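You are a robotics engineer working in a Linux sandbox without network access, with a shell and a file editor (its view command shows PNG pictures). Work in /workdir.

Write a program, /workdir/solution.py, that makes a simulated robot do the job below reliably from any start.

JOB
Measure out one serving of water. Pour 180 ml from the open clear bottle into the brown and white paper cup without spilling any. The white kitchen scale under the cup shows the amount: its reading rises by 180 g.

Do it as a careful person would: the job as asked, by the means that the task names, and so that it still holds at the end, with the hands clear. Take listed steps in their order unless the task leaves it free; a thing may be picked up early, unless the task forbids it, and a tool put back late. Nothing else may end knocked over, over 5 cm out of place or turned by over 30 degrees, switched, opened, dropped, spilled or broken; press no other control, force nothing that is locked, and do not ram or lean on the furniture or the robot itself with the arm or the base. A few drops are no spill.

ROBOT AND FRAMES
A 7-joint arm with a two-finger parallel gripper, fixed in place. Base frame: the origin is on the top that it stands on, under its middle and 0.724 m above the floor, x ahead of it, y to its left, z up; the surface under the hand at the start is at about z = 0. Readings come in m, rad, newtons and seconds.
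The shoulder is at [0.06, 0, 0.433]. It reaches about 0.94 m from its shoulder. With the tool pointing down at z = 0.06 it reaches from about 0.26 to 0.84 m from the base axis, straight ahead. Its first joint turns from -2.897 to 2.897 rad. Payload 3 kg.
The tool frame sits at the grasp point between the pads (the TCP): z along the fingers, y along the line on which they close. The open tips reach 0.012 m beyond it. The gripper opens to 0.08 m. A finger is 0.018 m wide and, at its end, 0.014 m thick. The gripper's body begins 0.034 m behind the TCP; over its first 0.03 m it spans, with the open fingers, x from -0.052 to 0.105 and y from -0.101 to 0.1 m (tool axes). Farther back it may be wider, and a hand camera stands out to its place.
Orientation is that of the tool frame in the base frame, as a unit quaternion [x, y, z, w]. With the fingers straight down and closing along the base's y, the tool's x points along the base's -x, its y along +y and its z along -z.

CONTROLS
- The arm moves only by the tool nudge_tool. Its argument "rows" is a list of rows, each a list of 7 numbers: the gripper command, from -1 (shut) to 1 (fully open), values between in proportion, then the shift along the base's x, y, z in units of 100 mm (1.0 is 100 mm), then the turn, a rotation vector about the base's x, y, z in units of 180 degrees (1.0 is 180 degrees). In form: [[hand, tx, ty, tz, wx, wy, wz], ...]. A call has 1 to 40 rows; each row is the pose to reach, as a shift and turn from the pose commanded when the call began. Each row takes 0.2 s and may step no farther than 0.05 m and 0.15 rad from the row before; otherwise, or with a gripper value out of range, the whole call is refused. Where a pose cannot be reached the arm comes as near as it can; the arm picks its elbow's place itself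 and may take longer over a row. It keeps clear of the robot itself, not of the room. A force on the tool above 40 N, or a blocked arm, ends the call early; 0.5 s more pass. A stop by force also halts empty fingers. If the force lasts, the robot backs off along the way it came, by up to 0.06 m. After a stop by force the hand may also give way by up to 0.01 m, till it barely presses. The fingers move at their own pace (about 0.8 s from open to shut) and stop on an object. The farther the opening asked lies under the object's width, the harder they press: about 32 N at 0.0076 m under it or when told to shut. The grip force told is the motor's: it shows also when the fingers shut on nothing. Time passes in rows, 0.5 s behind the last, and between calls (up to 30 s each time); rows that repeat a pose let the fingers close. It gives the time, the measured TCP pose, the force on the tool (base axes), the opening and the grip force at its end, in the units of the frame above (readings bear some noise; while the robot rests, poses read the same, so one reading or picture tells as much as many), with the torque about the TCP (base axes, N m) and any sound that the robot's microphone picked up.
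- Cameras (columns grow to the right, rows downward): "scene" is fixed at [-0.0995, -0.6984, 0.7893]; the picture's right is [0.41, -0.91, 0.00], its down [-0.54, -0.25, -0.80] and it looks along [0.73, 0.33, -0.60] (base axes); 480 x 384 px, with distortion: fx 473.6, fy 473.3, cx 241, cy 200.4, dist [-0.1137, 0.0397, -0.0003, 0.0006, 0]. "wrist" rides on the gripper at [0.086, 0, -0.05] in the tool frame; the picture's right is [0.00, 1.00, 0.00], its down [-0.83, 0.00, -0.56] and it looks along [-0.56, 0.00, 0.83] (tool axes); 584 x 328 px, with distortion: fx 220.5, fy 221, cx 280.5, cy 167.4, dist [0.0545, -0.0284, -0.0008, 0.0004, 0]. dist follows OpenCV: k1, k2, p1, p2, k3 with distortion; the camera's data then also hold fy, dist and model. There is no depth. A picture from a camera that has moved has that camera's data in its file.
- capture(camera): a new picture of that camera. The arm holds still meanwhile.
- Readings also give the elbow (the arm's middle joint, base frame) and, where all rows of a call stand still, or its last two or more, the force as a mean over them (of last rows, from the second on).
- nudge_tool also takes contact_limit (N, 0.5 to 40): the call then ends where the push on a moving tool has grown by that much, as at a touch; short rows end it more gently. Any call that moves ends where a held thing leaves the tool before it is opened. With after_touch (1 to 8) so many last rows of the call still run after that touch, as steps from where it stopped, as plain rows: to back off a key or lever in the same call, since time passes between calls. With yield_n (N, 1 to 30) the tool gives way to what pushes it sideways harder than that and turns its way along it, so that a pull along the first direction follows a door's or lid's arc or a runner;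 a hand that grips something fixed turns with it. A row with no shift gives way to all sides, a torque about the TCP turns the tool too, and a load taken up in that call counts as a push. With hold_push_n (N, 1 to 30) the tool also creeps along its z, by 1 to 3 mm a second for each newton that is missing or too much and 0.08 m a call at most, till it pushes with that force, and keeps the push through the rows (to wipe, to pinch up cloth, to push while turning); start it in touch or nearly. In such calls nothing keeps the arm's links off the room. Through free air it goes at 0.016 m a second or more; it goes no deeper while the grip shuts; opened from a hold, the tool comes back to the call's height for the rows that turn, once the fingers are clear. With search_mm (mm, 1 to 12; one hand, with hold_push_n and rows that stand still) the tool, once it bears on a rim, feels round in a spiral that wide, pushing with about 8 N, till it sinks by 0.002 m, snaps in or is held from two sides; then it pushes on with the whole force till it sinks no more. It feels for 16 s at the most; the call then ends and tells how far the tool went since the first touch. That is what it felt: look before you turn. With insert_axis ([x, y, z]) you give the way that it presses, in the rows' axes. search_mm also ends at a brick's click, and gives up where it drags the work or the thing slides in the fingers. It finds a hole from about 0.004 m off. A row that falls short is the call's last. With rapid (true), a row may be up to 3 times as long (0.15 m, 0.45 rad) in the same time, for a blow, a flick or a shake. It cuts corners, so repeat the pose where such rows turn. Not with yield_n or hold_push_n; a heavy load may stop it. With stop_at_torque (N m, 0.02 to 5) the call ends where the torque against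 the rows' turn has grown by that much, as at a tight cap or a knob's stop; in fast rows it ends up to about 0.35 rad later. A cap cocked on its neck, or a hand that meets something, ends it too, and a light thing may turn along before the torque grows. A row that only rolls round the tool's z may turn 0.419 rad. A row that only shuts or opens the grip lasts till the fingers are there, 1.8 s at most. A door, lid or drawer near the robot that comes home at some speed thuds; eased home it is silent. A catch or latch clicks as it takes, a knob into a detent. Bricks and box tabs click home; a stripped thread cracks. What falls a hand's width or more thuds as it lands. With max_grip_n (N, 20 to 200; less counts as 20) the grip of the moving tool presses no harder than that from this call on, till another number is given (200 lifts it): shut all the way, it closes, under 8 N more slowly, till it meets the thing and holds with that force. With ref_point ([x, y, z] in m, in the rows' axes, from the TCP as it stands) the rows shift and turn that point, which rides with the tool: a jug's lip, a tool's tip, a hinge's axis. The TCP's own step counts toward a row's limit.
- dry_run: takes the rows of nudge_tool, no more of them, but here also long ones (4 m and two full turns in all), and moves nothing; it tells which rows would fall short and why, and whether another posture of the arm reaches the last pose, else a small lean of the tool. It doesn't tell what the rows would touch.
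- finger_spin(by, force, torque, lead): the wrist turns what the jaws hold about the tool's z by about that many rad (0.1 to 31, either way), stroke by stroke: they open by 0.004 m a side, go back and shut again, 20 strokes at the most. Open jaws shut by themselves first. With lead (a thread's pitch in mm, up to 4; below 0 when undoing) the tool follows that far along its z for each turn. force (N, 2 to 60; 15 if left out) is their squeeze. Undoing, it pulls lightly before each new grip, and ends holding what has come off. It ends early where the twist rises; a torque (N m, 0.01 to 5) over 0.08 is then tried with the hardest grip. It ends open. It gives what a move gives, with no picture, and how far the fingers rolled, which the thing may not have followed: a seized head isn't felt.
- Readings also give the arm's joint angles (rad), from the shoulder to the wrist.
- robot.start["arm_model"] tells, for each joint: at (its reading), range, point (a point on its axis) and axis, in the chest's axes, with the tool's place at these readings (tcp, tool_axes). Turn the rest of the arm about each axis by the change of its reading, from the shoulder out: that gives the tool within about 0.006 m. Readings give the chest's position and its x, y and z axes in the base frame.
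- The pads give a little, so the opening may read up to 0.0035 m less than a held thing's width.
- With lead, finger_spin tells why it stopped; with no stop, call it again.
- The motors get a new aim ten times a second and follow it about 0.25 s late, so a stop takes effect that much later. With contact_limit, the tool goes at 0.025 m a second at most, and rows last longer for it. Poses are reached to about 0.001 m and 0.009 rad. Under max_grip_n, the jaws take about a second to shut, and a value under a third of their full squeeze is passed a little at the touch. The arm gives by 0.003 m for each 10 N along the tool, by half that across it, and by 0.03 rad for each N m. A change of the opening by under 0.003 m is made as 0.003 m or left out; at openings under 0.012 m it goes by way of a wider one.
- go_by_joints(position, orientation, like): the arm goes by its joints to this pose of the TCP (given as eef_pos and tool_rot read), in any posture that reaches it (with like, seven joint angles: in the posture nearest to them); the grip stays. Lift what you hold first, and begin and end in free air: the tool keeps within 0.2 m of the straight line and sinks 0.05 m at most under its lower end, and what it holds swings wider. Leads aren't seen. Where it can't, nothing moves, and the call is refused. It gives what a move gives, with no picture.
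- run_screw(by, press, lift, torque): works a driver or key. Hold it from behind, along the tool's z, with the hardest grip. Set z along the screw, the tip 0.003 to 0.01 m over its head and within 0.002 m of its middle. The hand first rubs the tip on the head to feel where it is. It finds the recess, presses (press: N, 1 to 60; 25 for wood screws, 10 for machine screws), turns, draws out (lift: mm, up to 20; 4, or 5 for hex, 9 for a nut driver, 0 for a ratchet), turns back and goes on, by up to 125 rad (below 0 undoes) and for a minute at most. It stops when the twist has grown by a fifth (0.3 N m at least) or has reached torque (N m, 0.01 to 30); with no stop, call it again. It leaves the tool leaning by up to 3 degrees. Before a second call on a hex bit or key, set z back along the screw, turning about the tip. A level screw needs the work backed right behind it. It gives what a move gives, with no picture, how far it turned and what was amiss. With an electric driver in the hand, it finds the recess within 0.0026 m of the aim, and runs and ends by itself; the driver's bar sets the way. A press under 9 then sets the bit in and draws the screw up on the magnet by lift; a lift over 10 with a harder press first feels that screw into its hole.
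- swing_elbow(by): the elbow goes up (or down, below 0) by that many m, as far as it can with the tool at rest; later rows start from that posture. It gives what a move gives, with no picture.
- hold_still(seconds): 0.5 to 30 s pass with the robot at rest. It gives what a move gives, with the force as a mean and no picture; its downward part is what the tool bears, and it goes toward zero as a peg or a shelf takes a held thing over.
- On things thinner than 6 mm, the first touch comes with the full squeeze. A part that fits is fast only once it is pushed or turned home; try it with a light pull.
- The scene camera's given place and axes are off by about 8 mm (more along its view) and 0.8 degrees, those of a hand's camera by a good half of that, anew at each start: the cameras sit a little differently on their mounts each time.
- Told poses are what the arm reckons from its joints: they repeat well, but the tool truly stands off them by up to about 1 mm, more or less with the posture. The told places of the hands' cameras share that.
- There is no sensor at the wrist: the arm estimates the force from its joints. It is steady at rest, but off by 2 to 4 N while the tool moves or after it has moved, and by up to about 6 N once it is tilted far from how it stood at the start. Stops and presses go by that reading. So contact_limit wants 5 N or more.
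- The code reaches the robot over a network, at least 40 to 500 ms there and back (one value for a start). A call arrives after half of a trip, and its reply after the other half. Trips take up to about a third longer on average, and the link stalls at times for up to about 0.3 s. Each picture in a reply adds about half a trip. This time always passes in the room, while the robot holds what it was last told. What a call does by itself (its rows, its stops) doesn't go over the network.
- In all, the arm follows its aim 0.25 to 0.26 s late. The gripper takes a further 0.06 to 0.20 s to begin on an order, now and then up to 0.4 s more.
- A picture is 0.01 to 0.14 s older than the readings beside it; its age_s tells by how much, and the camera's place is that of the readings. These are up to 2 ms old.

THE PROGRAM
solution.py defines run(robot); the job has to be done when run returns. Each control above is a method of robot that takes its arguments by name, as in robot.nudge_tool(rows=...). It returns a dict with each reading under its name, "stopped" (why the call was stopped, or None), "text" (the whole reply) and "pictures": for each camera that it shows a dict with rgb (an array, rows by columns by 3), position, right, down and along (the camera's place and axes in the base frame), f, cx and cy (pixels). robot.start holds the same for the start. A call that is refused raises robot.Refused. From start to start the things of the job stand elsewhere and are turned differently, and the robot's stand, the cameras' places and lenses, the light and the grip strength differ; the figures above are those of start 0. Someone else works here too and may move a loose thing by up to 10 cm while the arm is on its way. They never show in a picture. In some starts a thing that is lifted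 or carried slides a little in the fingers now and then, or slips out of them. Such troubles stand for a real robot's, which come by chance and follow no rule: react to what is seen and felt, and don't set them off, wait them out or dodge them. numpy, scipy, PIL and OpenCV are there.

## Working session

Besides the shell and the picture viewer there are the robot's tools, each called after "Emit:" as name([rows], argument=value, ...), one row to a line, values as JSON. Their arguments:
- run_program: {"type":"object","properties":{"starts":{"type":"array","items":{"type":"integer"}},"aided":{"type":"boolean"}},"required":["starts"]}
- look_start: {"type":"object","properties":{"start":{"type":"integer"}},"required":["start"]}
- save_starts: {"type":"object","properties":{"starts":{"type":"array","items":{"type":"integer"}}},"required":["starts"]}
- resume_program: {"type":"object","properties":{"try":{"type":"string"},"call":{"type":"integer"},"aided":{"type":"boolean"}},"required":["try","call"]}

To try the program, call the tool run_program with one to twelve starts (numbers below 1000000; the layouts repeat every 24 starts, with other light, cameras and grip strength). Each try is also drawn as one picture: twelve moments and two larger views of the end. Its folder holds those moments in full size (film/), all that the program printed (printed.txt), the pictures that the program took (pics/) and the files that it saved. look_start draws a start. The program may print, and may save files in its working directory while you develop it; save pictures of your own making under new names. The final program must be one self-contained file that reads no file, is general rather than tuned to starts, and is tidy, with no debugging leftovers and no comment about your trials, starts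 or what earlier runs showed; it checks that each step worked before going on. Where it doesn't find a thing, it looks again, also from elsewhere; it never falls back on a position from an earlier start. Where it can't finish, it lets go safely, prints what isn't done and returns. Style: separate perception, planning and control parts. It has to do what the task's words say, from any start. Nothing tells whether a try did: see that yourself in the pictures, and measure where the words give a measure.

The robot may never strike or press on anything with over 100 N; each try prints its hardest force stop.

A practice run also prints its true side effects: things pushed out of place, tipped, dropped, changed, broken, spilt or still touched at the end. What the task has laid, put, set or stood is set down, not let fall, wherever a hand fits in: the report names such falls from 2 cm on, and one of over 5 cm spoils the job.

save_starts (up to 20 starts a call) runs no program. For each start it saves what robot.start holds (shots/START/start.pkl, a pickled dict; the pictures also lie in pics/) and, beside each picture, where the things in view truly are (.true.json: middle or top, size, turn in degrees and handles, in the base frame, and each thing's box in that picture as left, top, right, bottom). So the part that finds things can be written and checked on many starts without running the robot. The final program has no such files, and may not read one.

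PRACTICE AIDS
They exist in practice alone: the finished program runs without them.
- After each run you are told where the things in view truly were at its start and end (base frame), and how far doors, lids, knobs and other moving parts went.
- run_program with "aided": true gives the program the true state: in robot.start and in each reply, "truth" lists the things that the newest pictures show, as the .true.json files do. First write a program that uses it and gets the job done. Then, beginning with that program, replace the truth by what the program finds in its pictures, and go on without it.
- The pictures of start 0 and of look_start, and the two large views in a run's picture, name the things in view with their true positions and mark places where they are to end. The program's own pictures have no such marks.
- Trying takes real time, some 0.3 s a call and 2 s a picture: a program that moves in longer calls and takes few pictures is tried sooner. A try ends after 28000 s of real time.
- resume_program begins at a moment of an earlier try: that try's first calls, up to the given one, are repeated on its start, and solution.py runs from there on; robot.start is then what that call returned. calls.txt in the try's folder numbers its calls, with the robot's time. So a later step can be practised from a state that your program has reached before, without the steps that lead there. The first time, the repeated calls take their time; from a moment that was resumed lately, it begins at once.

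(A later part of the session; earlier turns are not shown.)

Emit:
run_program(starts=[25,102,104,108,109,111,112,113,115,117])

```text
start 25: the program ran to its end; ended at 115 s after 139 calls; force stops 0; side effects: none; picture: runs/015_start25/film.png
truly, at the start (base frame, m): water bottle middle [0.358, -0.502, 0.107], turned -68.0 degrees; paper cup middle [0.659, -0.647, 0.074], turned -45.0 degrees
truly, at the end (base frame, m): water bottle middle [0.358, -0.507, 0.107], turned -59.0 degrees; paper cup middle [0.659, -0.647, 0.074], turned -45.0 degrees; hand gel cap middle [0.593, -0.368, 0.081], turned -25.0 degrees; hand gel bottle middle [0.593, -0.368, 0.04], turned -25.0 degrees
truly, parts that move: kitchen scale tare button slides from 0 (shut) to 2 (open) mm: -0 at the start, -0 to -0 on the way, -0 at the end; bell plunger slides from 0 (shut) to 5 (open) mm: -0 at the start, -0 to -0 on the way, -0 at the end
Poured 180 g of 180 g.

start 102: the program ran to its end; ended at 109 s after 118 calls; force stops 0; side effects: none; picture: runs/015_start102/film.png
truly, at the start (base frame, m): water bottle middle [0.408, -0.481, 0.107], turned 35.0 degrees; paper cup middle [0.659, -0.647, 0.074], turned -45.0 degrees
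truly, at the end (base frame, m): water bottle middle [0.407, -0.48, 0.107], turned 35.0 degrees; paper cup middle [0.659, -0.647, 0.074], turned -45.0 degrees; hand gel cap middle [0.593, -0.368, 0.081], turned -25.0 degrees; hand gel bottle middle [0.593, -0.368, 0.04], turned -25.0 degrees; tablet middle [0.682, -0.317, 0.077], turned -73.0 degrees
truly, parts that move: tablet volume minus key slides from 0 (shut) to 1 (open) mm: -0 at the start, -0 to -0 on the way, -0 at the end; kitchen scale tare button slides from 0 (shut) to 2 (open) mm: -0 at the start, -0 to -0 on the way, -0 at the end; bell plunger slides from 0 (shut) to 5 (open) mm: -0 at the start, -0 to -0 on the way, -0 at the end
Poured 179 g of 180 g.

start 104: the program ran to its end; ended at 120 s after 135 calls; force stops 0; side effects: none; picture: runs/015_start104/film.png
truly, at the start (base frame, m): water bottle middle [0.494, -0.396, 0.107], turned 76.0 degrees; paper cup middle [0.659, -0.647, 0.074], turned -45.0 degrees; hand gel cap middle [0.593, -0.368, 0.081], turned -25.0 degrees
truly, at the end (base frame, m): water bottle middle [0.491, -0.393, 0.107], turned 77.0 degrees; paper cup middle [0.659, -0.647, 0.074], turned -45.0 degrees; hand gel cap middle [0.593, -0.368, 0.081], turned -25.0 degrees; hand gel bottle middle [0.593, -0.368, 0.04], turned -25.0 degrees; tablet middle [0.682, -0.317, 0.077], turned -73.0 degrees; reversi disc middle [0.498, -0.136, 0.057], turned 133.0 degrees; tablet stand middle [0.683, -0.317, 0.051], turned -73.0 degrees; reversi disc middle [0.465, -0.106, 0.057], turned 96.0 degrees; reversi disc middle [0.527, -0.108, 0.057], turned -32.0 degrees; reversi disc middle [0.496, -0.079, 0.057], turned 59.0 degrees; reversi disc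 middle [0.435, -0.079, 0.057], turned 22.0 degrees; reversi disc middle [0.556, -0.075, 0.057], turned -69.0 degrees; reversi disc middle [0.465, -0.045, 0.057], turned -89.0 degrees; reversi disc middle [0.525, -0.048, 0.057], turned -52.0 degrees; reversi disc middle [0.406, -0.047, 0.057], turned -15.0 degrees
truly, parts that move: kitchen scale tare button slides from 0 (shut) to 2 (open) mm: -0 at the start, -0 to -0 on the way, -0 at the end; bell plunger slides from 0 (shut) to 5 (open) mm: -0 at the start, -0 to -0 on the way, -0 at the end
Poured 181 g of 180 g.

start 108: the program ran to its end; ended at 221 s after 149 calls; force stops 0; side effects: none; picture: runs/015_start108/film.png
truly, at the start (base frame, m): water bottle middle [0.505, -0.481, 0.107], turned -81.0 degrees; paper cup middle [0.659, -0.647, 0.074], turned -45.0 degrees
truly, at the end (base frame, m): water bottle middle [0.507, -0.492, 0.107], turned -78.0 degrees; paper cup middle [0.659, -0.647, 0.074], turned -45.0 degrees; hand gel cap middle [0.593, -0.368, 0.081], turned -25.0 degrees; hand gel bottle middle [0.593, -0.368, 0.04], turned -25.0 degrees; tablet middle [0.682, -0.317, 0.077], turned -73.0 degrees; tablet stand middle [0.683, -0.317, 0.051], turned -73.0 degrees; kitchen scale middle [0.647, -0.66, 0.009], turned -45.0 degrees; reversi disc middle [0.498, -0.136, 0.057], turned 133.0 degrees
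truly, parts that move: bell plunger slides from 0 (shut) to 5 (open) mm: -0 at the start, -0 to -0 on the way, -0 at the end; kitchen scale tare button slides from 0 (shut) to 2 (open) mm: -0 at the start, -0 to -0 on the way, -0 at the end; tablet power key slides from 0 (shut) to 1 (open) mm: -0 at the start, -0 to -0 on the way, -0 at the end; tablet volume plus key slides from 0 (shut) to 1 (open) mm: -0 at the start, -0 to -0 on the way, -0 at the end; tablet volume minus key slides from 0 (shut) to 1 (open) mm: -0 at the start, -0 to -0 on the way, -0 at the end
Setback: the arm stopped on its way with the bottle.
Poured 179 g of 180 g.

start 109: the program ran to its end; ended at 177 s after 176 calls; force stops 0; side effects: none; picture: runs/015_start109/film.png
truly, at the start (base frame, m): water bottle middle [0.528, -0.52, 0.107], turned -9.0 degrees; paper cup middle [0.659, -0.647, 0.074], turned -45.0 degrees; reversi disc middle [0.494, -0.019, 0.057], turned -163.0 degrees; reversi disc middle [0.525, -0.048, 0.057], turned -52.0 degrees; reversi disc middle [0.527, 0.011, 0.057], turned 49.0 degrees; reversi disc middle [0.554, -0.021, 0.057], turned -143.0 degrees; reversi disc middle [0.465, -0.045, 0.057], turned -89.0 degrees; reversi disc middle [0.466, 0.011, 0.057], turned 12.0 degrees; reversi disc middle [0.496, -0.079, 0.057], turned 59.0 degrees; reversi disc middle [0.493, 0.041, 0.057], turned -62.0 degrees; reversi disc middle [0.556, -0.075, 0.057], turned -69.0 degrees; reversi disc middle [0.557, 0.039, 0.057], turned 106.0 degrees; reversi disc middle [0.434, -0.017, 0.057], turned 160.0 degrees; reversi disc middle [0.583, 0.006, 0.057], turned 143.0 degrees; reversi disc middle [0.586, -0.047, 0.057], turned -106.0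 degrees; reversi disc middle [0.527, -0.108, 0.057], turned -32.0 degrees
truly, at the end (base frame, m): water bottle middle [0.53, -0.519, 0.107], turned -17.0 degrees; paper cup middle [0.659, -0.647, 0.074], turned -45.0 degrees; hand gel cap middle [0.593, -0.368, 0.081], turned -25.0 degrees; tablet middle [0.682, -0.317, 0.077], turned -73.0 degrees; tablet stand middle [0.683, -0.317, 0.051], turned -73.0 degrees; kitchen scale middle [0.647, -0.66, 0.009], turned -45.0 degrees
truly, parts that move: kitchen scale tare button slides from 0 (shut) to 2 (open) mm: -0 at the start, -0 to -0 on the way, -0 at the end; bell plunger slides from 0 (shut) to 5 (open) mm: -0 at the start, -0 to -0 on the way, -0 at the end; tablet power key slides from 0 (shut) to 1 (open) mm: -0 at the start, -0 to -0 on the way, -0 at the end; tablet volume plus key slides from 0 (shut) to 1 (open) mm: -0 at the start, -0 to -0 on the way, -0 at the end
Setback: the bottle has slid in the fingers.
Poured 179 g of 180 g.

start 111: the program ran to its end; ended at 121 s after 133 calls; force stops 0; side effects: none; picture: runs/015_start111/film.png
truly, at the start (base frame, m): water bottle middle [0.402, -0.499, 0.107], turned 145.0 degrees; paper cup middle [0.659, -0.647, 0.074], turned -45.0 degrees; reversi disc middle [0.496, -0.079, 0.057], turned 59.0 degrees; reversi disc middle [0.525, -0.048, 0.057], turned -52.0 degrees; reversi disc middle [0.465, -0.045, 0.057], turned -89.0 degrees; reversi disc middle [0.494, -0.019, 0.057], turned -163.0 degrees; reversi disc middle [0.556, -0.075, 0.057], turned -69.0 degrees; reversi disc middle [0.465, -0.106, 0.057], turned 96.0 degrees; reversi disc middle [0.527, -0.108, 0.057], turned -32.0 degrees; reversi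 disc middle [0.554, -0.021, 0.057], turned -143.0 degrees; reversi disc middle [0.435, -0.079, 0.057], turned 22.0 degrees; reversi disc middle [0.527, 0.011, 0.057], turned 49.0 degrees; reversi disc middle [0.466, 0.011, 0.057], turned 12.0 degrees; reversi disc middle [0.434, -0.017, 0.057], turned 160.0 degrees; reversi disc middle [0.498, -0.136, 0.057], turned 133.0 degrees; reversi disc middle [0.586, -0.047, 0.057], turned -106.0 degrees
truly, at the end (base frame, m): water bottle middle [0.401, -0.498, 0.107], turned 145.0 degrees; paper cup middle [0.659, -0.647, 0.074], turned -45.0 degrees; hand gel cap middle [0.593, -0.368, 0.081], turned -25.0 degrees; hand gel bottle middle [0.593, -0.368, 0.04], turned -25.0 degrees; tablet middle [0.682, -0.317, 0.077], turned -73.0 degrees
truly, parts that move: tablet volume plus key slides from 0 (shut) to 1 (open) mm: -0 at the start, -0 to -0 on the way, -0 at the end; kitchen scale tare button slides from 0 (shut) to 2 (open) mm: -0 at the start, -0 to -0 on the way, -0 at the end; bell plunger slides from 0 (shut) to 5 (open) mm: -0 at the start, -0 to -0 on the way, -0 at the end
Poured 179 g of 180 g.

start 112: the program ran to its end; ended at 206 s after 142 calls; force stops 0; side effects: none; picture: runs/015_start112/film.png
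truly, at the start (base frame, m): water bottle middle [0.323, -0.416, 0.107], turned -144.0 degrees; paper cup middle [0.659, -0.647, 0.074], turned -45.0 degrees
truly, at the end (base frame, m): water bottle middle [0.326, -0.413, 0.107], turned -147.0 degrees; paper cup middle [0.659, -0.647, 0.074], turned -45.0 degrees; hand gel cap middle [0.593, -0.368, 0.081], turned -25.0 degrees; hand gel bottle middle [0.593, -0.368, 0.04], turned -25.0 degrees; tablet middle [0.682, -0.317, 0.077], turned -73.0 degrees
truly, parts that move: bell plunger slides from 0 (shut) to 5 (open) mm: -0 at the start, -0 to -0 on the way, -0 at the end; kitchen scale tare button slides from 0 (shut) to 2 (open) mm: -0 at the start, -0 to -0 on the way, -0 at the end
Setback: the bottle has slid in the fingers.
Poured 180 g of 180 g.

start 113: the program ran to its end; ended at 165 s after 115 calls; force stops 0; side effects: none; picture: runs/015_start113/film.png
truly, at the start (base frame, m): water bottle middle [0.503, -0.491, 0.107], turned -129.0 degrees; paper cup middle [0.659, -0.648, 0.074], turned -45.0 degrees; reversi disc middle [0.498, -0.137, 0.057], turned 133.0 degrees; reversi disc middle [0.465, -0.106, 0.057], turned 96.0 degrees; reversi disc middle [0.527, -0.108, 0.057], turned -32.0 degrees; reversi disc middle [0.496, -0.079, 0.057], turned 59.0 degrees; reversi disc middle [0.435, -0.079, 0.057], turned 22.0 degrees; reversi disc middle [0.556, -0.076, 0.057], turned -69.0 degrees; reversi disc middle [0.465, -0.045, 0.057], turned -89.0 degrees; reversi disc middle [0.525, -0.048, 0.057], turned -52.0 degrees; reversi disc middle [0.406, -0.047, 0.057], turned -15.0 degrees; reversi disc middle [0.494, -0.019, 0.057], turned -163.0 degrees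; reversi disc middle [0.585, -0.048, 0.057], turned -106.0 degrees; reversi disc middle [0.434, -0.017, 0.057], turned 160.0 degrees; reversi disc middle [0.554, -0.021, 0.057], turned -143.0 degrees; reversi disc middle [0.466, 0.011, 0.057], turned 12.0 degrees
truly, at the end (base frame, m): water bottle middle [0.503, -0.49, 0.107], turned -129.0 degrees; paper cup middle [0.659, -0.648, 0.074], turned -45.0 degrees; tablet middle [0.682, -0.317, 0.077], turned -73.0 degrees; tablet stand middle [0.683, -0.317, 0.051], turned -73.0 degrees; kitchen scale middle [0.646, -0.66, 0.009], turned -45.0 degrees; reversi disc middle [0.498, -0.137, 0.057], turned 133.0 degrees
truly, parts that move: kitchen scale tare button slides from 0 (shut) to 2 (open) mm: -0 at the start, -0 to -0 on the way, -0 at the end; bell plunger slides from 0 (shut) to 5 (open) mm: -0 at the start, -0 to -0 on the way, -0 at the end
Poured 180 g of 180 g.

start 115: the program ran to its end; ended at 192 s after 144 calls; force stops 0; side effects: none; picture: runs/015_start115/film.png
truly, at the start (base frame, m): water bottle middle [0.471, -0.375, 0.107], turned -22.0 degrees; paper cup middle [0.659, -0.647, 0.074], turned -45.0 degrees; reversi disc middle [0.435, -0.079, 0.057], turned 22.0 degrees; reversi disc middle [0.406, -0.047, 0.057], turned -15.0 degrees; reversi disc middle [0.465, -0.045, 0.057], turned -89.0 degrees; reversi disc middle [0.434, -0.017, 0.057], turned 160.0 degrees; reversi disc middle [0.465, -0.106, 0.057], turned 96.0 degrees; reversi disc middle [0.496, -0.079, 0.057], turned 59.0 degrees; reversi disc middle [0.374, -0.019, 0.057], turned -126.0 degrees; reversi disc middle [0.494, -0.019, 0.057], turned -163.0 degrees; reversi disc middle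 [0.406, 0.01, 0.057], turned 86.0 degrees; reversi disc middle [0.466, 0.011, 0.057], turned 12.0 degrees; reversi disc middle [0.525, -0.048, 0.057], turned -52.0 degrees; reversi disc middle [0.498, -0.136, 0.057], turned 133.0 degrees; reversi disc middle [0.438, 0.045, 0.057], turned -99.0 degrees; reversi disc middle [0.527, -0.108, 0.057], turned -32.0 degrees
truly, at the end (base frame, m): water bottle middle [0.47, -0.381, 0.107], turned -13.0 degrees; paper cup middle [0.659, -0.647, 0.074], turned -45.0 degrees; hand gel cap middle [0.593, -0.368, 0.081], turned -25.0 degrees; hand gel bottle middle [0.593, -0.368, 0.04], turned -25.0 degrees; tablet middle [0.682, -0.317, 0.077], turned -73.0 degrees; reversi disc middle [0.498, -0.136, 0.057], turned 133.0 degrees; reversi disc middle [0.465, -0.106, 0.057], turned 96.0 degrees; reversi disc middle [0.527, -0.108, 0.057], turned -32.0 degrees; tablet stand middle [0.683, -0.317, 0.051], turned -73.0 degrees; reversi disc middle [0.435, -0.079, 0.057], turned 22.0 degrees; reversi disc middle [0.496, -0.079, 0.057], turned 59.0 degrees; reversi disc middle [0.556, -0.075, 0.057], turned -69.0 degrees; reversi disc middle [0.465, -0.045, 0.057], turned -89.0 degrees; reversi disc middle [0.406, -0.047, 0.057], turned -15.0 degrees; reversi disc middle [0.525, -0.048, 0.057], turned -52.0 degrees
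truly, parts that move: bell plunger slides from 0 (shut) to 5 (open) mm: -0 at the start, -0 to -0 on the way, -0 at the end; kitchen scale tare button slides from 0 (shut) to 2 (open) mm: -0 at the start, -0 to -0 on the way, -0 at the end
Setback: the bottle has slid in the fingers.
Poured 179 g of 180 g.

start 117: the program ran to its end; ended at 158 s after 115 calls; force stops 0; side effects: none; picture: runs/015_start117/film.png
truly, at the start (base frame, m): water bottle middle [0.383, -0.52, 0.107], turned 170.0 degrees; paper cup middle [0.659, -0.647, 0.074], turned -45.0 degrees; reversi disc middle [0.374, -0.019, 0.057], turned -126.0 degrees; reversi disc middle [0.406, -0.047, 0.057], turned -15.0 degrees; reversi disc middle [0.406, 0.01, 0.057], turned 86.0 degrees; reversi disc middle [0.434, -0.017, 0.057], turned 160.0 degrees; reversi disc middle [0.347, 0.01, 0.057], turned 123.0 degrees; reversi disc middle [0.435, -0.079, 0.057], turned 22.0 degrees; reversi disc middle [0.374, 0.04, 0.057], turned -25.0 degrees; reversi disc middle [0.465, -0.045, 0.057], turned -89.0 degrees; reversi disc middle [0.466, 0.011, 0.057], turned 12.0 degrees; reversi disc middle [0.438, 0.045, 0.057], turned -99.0 degrees; reversi disc middle [0.405, 0.072, 0.057], turned -173.0 degrees; reversi disc middle [0.494, -0.019, 0.057], turned -163.0 degrees; reversi disc middle [0.465, -0.106, 0.057], turned 96.0 degrees; reversi disc middle [0.345, 0.072, 0.057], turned -136.0 degrees
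truly, at the end (base frame, m): water bottle middle [0.386, -0.517, 0.107], turned 168.0 degrees; paper cup middle [0.659, -0.647, 0.074], turned -45.0 degrees
truly, parts that move: kitchen scale tare button slides from 0 (shut) to 2 (open) mm: -0 at the start, -0 to -0 on the way, -0 at the end
Poured 183 g of 180 g.
```

```bash
cd /workdir; cat dev/brief.py; python3 dev/brief.py 015_start108 015_start117
```

```text
import sys,re
for run in sys.argv[1:]:
    L=open(f'runs/{run}/log.txt').read().splitlines()
    out=[];t=None;tilt=None;pour=[]
    for l in L:
        s=l.strip()
        m=re.match(r'([\d.]+) (follow|swing) (\w+)(.*)',s)
        if m:
            t=float(m[1])
            if m[3]=='False': out.append(s[:420])
            continue
        if s.startswith('look'): tilt=float(s.split()[3]); k=s.split()[1]; continue
        if s.startswith('read_display'): pour.append(f"{t:.0f}s/{tilt:.1f}:{s.split()[1]}"); continue
        if s.startswith(('track_panel','find_ring')):
            if 'None' in s: out.append(f'{t} look {k} tilt {tilt} '+s)
            continue
        out.append(f'{t} '+s[:200])
    print('==',run); print('\n'.join(out)); print(' '.join(pour))
== 015_start108
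2.7 find_cup None v None
2.7 find_bottle None v 0.01
6.8 find_cup None v None
6.8 find_bottle None v 0.0
11.8 find_cup [0.658, -0.6505, 0.0] v 0.57
11.8 find_panel [0.5841, -0.7238, -0.0393] v 0.4
11.8 find_bottle [0.507, -0.482, 0.0] v 0.53
11.8 plan_approach [[0.507, -0.482, 0.0, -1.085, 0.121], [0.141, 0.266, -0.856, 2.368, -2.669, 0.949, -0.074]] v None
21.9 find_bottle [0.505, -0.48, 0.0] v 0.81
40.1 look 7 tilt 0.0 find_ring None v 0.08
42.6 follow False p [0.5015, -0.4765, 0.1963] q [-0.06, 0.83, -0.62, 2.14, -2.56, 1.1, 0.23] w 0.0262 F [2.3, -0.1, 0.3] g 23.9 stopped in row 5: the held thing left the tool; the commanded pose is now the measured one time: 42.6
42.6 eef_pos: [0.5015, -0.4765, 0.1963]
42.6 tool_rot: [0.606, -0.365, 0.606, 0.365]
42.6 wrist_force: [2.3, -0.1, 0.3]
42.6 wrist_torque: [-0.01, 0.1, -0.46]
42.6 width: 0.0262
42.6 grasp_force: 23.9
42.6 joint angles: [-0.063, 0.833, -0.62, 2.14, -2.56, 1.105, 0.227]
42.6 elbow: [0.3351, -0.0649, 0.5962]
42.6 joints allow a turn about the tool's z of: [2.269, -4.538]
42.6 chest position: [-0.0, -0.0002, 0.4329]
42.6 chest axes: [[1.0, 0.0, 0.0], [0.0, 1.0, 0.0], [0.0, 0.0, 1.0]]
42.6 stopped in row 5: the held thing left the tool; the commanded pose is now the measured one
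42.6 look 8 tilt 0.0 find_ring None v 0.01
42.6 look 8 tilt 0.0 find_ring None v 0.33
42.6 look 9 tilt 0.0 find_ring None v 0.01
42.6 look 9 tilt 0.0 find_ring None v 0.33
42.6 look 10 tilt 0.0 find_ring None v 0.01
42.6 look 10 tilt 0.0 find_ring None v 0.33
42.6 look 11 tilt 0.0 find_ring None v 0.01
42.6 look 11 tilt 0.0 find_ring None v 0.34
46.9 follow False p [0.5018, -0.4764, 0.1963] q [-0.06, 0.83, -0.62, 2.14, -2.56, 1.11, 0.23] w 0.0252 F [1.9, -0.9, -0.7] g 24.7 stopped in row 3: the force on the tool changed by as much as was asked; the commanded pose now lies on the row's line, as far along as the tool got time: 46.9
46.9 eef_pos: [0.5018, -0.4764, 0.1963]
46.9 tool_rot: [0.606, -0.364, 0.607, 0.364]
46.9 wrist_force: [1.9, -0.9, -0.7]
46.9 wrist_torque: [-0.05, 0.18, -0.38]
46.9 width: 0.0252
46.9 grasp_force: 24.7
46.9 joint angles: [-0.063, 0.833, -0.618, 2.14, -2.559, 1.108, 0.229]
46.9 elbow: [0.3362, -0.0649, 0.5961]
46.9 joints allow a turn about the tool's z of: [2.269, -4.538]
46.9 chest position: [-0.0, -0.0002, 0.4329]
46.9 chest axes: [[1.0, 0.0, 0.0], [0.0, 1.0, 0.0], [0.0, 0.0, 1.0]]
46.9 stopped in row 3: the force on the tool changed by as much as was asked; the commanded pose now lies on the row's line, as far along as the tool got
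46.9 look 12 tilt 0.0 find_ring None v 0.01
57.8 look 13 tilt 0.0 find_ring None v 0.33
61.6 find_bottle [0.5033, -0.4794, 0.0] v 0.77
68.8 find_cup None v None
68.8 find_bottle [0.501, -0.484, 0.0] v 0.34
72.2 find_cup [0.6602, -0.6519, 0.0] v 0.57
72.2 find_panel [0.5864, -0.7252, -0.0393] v 0.4
72.2 plan_approach [[0.501, -0.484, 0.0, -1.093, 0.121], [0.136, 0.258, -0.859, 2.377, -2.67, 0.954, -0.078]] v None
80.8 find_bottle [0.503, -0.48, 0.0] v 0.76
101.3 plan_tipping [[0.66, -0.652, 0.0], -1.386, -1.21, 0.349, 0.022, 0.008] v None
107.6 track_cup [0.661, -0.6466, 0.0] v 0.64
107.6 plan_tipping [[0.661, -0.647, 0.0], -1.382, -1.206, 0.262, 0.017, 0.015] v None
110.9 track_cup [0.6602, -0.6459, 0.0] v 0.53
110.9 plan_tipping [[0.66, -0.646, 0.0], -1.382, -1.206, 0.262, 0.017, 0.015] v None
218.9 find_bottle [0.5073, -0.4915, 0.0] v 0.74
117s/66.0:14 119s/67.5:14 121s/69.0:14 123s/70.5:14 125s/72.0:14 127s/73.5:14 129s/75.0:14 130s/76.5:14 132s/78.0:14 134s/79.5:14 136s/81.0:14 138s/82.5:14 140s/84.0:14 142s/85.5:14 144s/87.0:26 146s/88.1:42 148s/88.9:59 149s/89.6:75 152s/90.3:99 154s/91.4:114 156s/92.2:131 157s/92.9:148 159s/93.7:162 161s/94.3:174 163s/94.6:183 165s/94.6:191 170s/84.6:192 174s/93.8:192 176s/93.9:192 178s/94.1:192 180s/94.2:192 181s/94.4:193 187s/84.4:193
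== 015_start117
2.6 find_cup [0.6584, -0.6501, 0.0] v 0.66
2.6 find_panel [0.5845, -0.7234, -0.0393] v 0.41
2.6 find_bottle None v 0.01
7.4 find_bottle [0.384, -0.522, 0.0] v 0.68
7.4 plan_approach [[0.384, -0.522, 0.0, -1.277, 0.116], [0.005, 0.117, -0.894, 2.52, -2.682, 1.035, -0.149]] v None
15.3 find_bottle [0.383, -0.52, 0.0] v 0.78
36.4 plan_tipping [[0.658, -0.65, 0.0], -1.387, -1.281, 0.262, 0.017, 0.015] v None
43.5 track_cup [0.6599, -0.6449, 0.0] v 0.68
43.5 plan_tipping [[0.66, -0.645, 0.0], -1.382, -1.275, 0.262, 0.017, 0.015] v None
46.8 track_cup [0.6599, -0.6456, 0.0] v 0.51
46.8 plan_tipping [[0.66, -0.646, 0.0], -1.382, -1.276, 0.262, 0.017, 0.015] v None
155.6 find_bottle [0.3859, -0.515, 0.0] v 0.82
53s/66.0:14 55s/67.5:14 57s/69.0:14 59s/70.5:14 61s/72.0:14 63s/73.5:14 64s/75.0:14 66s/76.5:14 68s/78.0:14 70s/79.5:14 72s/81.0:14 74s/82.5:14 76s/84.0:14 78s/85.5:15 80s/86.8:31 82s/87.6:50 83s/88.3:67 85s/89.1:84 87s/89.9:100 89s/90.8:117 91s/91.6:132 93s/92.4:147 95s/93.2:164 97s/93.7:178 99s/93.8:188 104s/83.8:191 108s/93.0:191 110s/93.1:191 111s/93.3:191 113s/93.4:191 115s/93.6:191 117s/93.7:195 122s/83.7:197
```

```bash
cd /workdir; cat runs/015_start108/log.txt | cut -c1-330 | head -70
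```

```text
2.7 swing True p [-0.0857, -0.4519, 0.4] q [-1.9, -0.26, 0.01, 2.49, 0.04, 0.74, -0.16] w 0.0801 F [1.0, -0.2, 0.0] g 0.0  
  look 0 tilt 0.0 cpu 0.2
    find_cup None v None
    find_bottle None v 0.01
6.8 swing True p [-0.3555, -0.2922, 0.3996] q [-2.41, -0.16, -0.12, 2.38, -0.01, 0.75, -0.07] w 0.0801 F [0.3, -0.1, 0.1] g 0.1  
  look 1 tilt 0.0 cpu 1.0
    find_cup None v None
    find_bottle None v 0.0
11.8 swing True p [0.2248, -0.4018, 0.3997] q [-1.28, -0.39, 0.1, 2.61, 0.09, 0.76, -0.19] w 0.0801 F [-0.4, -0.5, -0.2] g 0.0  
  look 2 tilt 0.0 cpu 1.7
    find_cup [0.658, -0.6505, 0.0] v 0.57
    find_panel [0.5841, -0.7238, -0.0393] v 0.4
    find_bottle [0.507, -0.482, 0.0] v 0.53
    plan_approach [[0.507, -0.482, 0.0, -1.085, 0.121], [0.141, 0.266, -0.856, 2.368, -2.669, 0.949, -0.074]] v None
19.4 swing True p [0.4876, -0.4469, 0.37] q [0.12, 0.26, -0.84, 2.37, -2.67, 0.95, -0.08] w 0.0801 F [1.6, -1.3, 0.1] g 0.0  
21.9 follow True p [0.478, -0.4259, 0.2801] q [0.09, 0.49, -0.72, 2.4, -2.6, 1.11, 0.09] w 0.0801 F [1.4, -0.9, 0.4] g 0.1  
  look 3 tilt 0.0 cpu 3.9
    find_bottle [0.505, -0.48, 0.0] v 0.81
29.9 follow True p [0.4862, -0.4451, 0.1211] q [-0.08, 0.99, -0.52, 2.13, -2.46, 1.23, 0.27] w 0.0801 F [1.2, -0.3, 0.2] g 0.1  
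  look 4 tilt 0.0 cpu 3.9
    find_ring [0.0789, 0.0019, 0.0417] v 0.76
31.7 follow True p [0.4862, -0.4477, 0.1211] q [-0.08, 0.99, -0.52, 2.12, -2.47, 1.23, 0.27] w 0.0801 F [2.1, -0.1, -0.2] g 0.1  
33.5 follow True p [0.5025, -0.4794, 0.121] q [-0.13, 1.03, -0.53, 2.01, -2.5, 1.17, 0.26] w 0.0801 F [2.4, -0.3, 0.3] g 0.1  
  look 5 tilt 0.0 cpu 4.0
    find_ring [0.0786, 0.0, 0.0012] v 0.64
37.1 follow True p [0.5029, -0.4791, 0.1215] q [-0.13, 1.03, -0.53, 2.01, -2.5, 1.17, 0.26] w 0.0598 F [2.4, 0.0, 0.6] g 24.1  
  look 6 tilt 0.0 cpu 4.0
    find_ring [0.0784, 0.002, 0.0034] v 0.64
40.1 follow True p [0.5011, -0.4767, 0.1359] q [-0.11, 0.99, -0.55, 2.05, -2.51, 1.16, 0.26] w 0.0595 F [2.3, -1.6, -3.9] g 24.5  
  look 7 tilt 0.0 cpu 4.0
    find_ring None v 0.08
    find_ring [0.0669, 0.0016, 0.003] v 0.62
42.6 follow False p [0.5015, -0.4765, 0.1963] q [-0.06, 0.83, -0.62, 2.14, -2.56, 1.1, 0.23] w 0.0262 F [2.3, -0.1, 0.3] g 23.9 stopped in row 5: the held thing left the tool; the commanded pose is now the measured one time: 42.6
eef_pos: [0.5015, -0.4765, 0.1963]
tool_rot: [0.606, -0.365, 0.606, 0.365]
wrist_force: [2.3, -0.1, 0.3]
wrist_torque: [-0.01, 0.1, -0.46]
width: 0.0262
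grasp_force: 23.9
joint angles: [-0.063, 0.833, -0.62, 2.14, -2.56, 1.105, 0.227]
elbow: [0.3351, -0.0649, 0.5962]
joints allow a turn about the tool's z of: [2.269, -4.538]
chest position: [-0.0, -0.0002, 0.4329]
chest axes: [[1.0, 0.0, 0.0], [0.0, 1.0, 0.0], [0.0, 0.0, 1.0]]
stopped in row 5: the held thing left the tool; the commanded pose is now the measured one
  look 8 tilt 0.0 cpu 4.2
    find_ring None v 0.01
    find_ring None v 0.33
  look 9 tilt 0.0 cpu 4.3
    find_ring None v 0.01
    find_ring None v 0.33
  look 10 tilt 0.0 cpu 4.4
    find_ring None v 0.01
    find_ring None v 0.33
  look 11 tilt 0.0 cpu 4.5
    find_ring None v 0.01
    find_ring None v 0.34
46.9 follow False p [0.5018, -0.4764, 0.1963] q [-0.06, 0.83, -0.62, 2.14, -2.56, 1.11, 0.23] w 0.0252 F [1.9, -0.9, -0.7] g 24.7 stopped in row 3: the force on the tool changed by as much as was asked; the commanded pose now lies on the row's line, as far along as the tool got time: 46.9
eef_pos: [0.5018, -0.4764, 0.1963]
tool_rot: [0.606, -0.364, 0.607, 0.364]
wrist_force: [1.9, -0.9, -0.7]
wrist_torque: [-0.05, 0.18, -0.38]
width: 0.0252
grasp_force: 24.7
joint angles: [-0.063, 0.833, -0.618, 2.14, -2.559, 1.108, 0.229]
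elbow: [0.3362, -0.0649, 0.5961]
joints allow a turn about the tool's z of: [2.269, -4.538]
chest position: [-0.0, -0.0002, 0.4329]
chest axes: [[1.0, 0.0, 0.0], [0.0, 1.0, 0.0], [0.0, 0.0, 1.0]]
stopped in row 3: the force on the tool changed by as much as was asked; the commanded pose now lies on the row's line, as far along as the tool got
```

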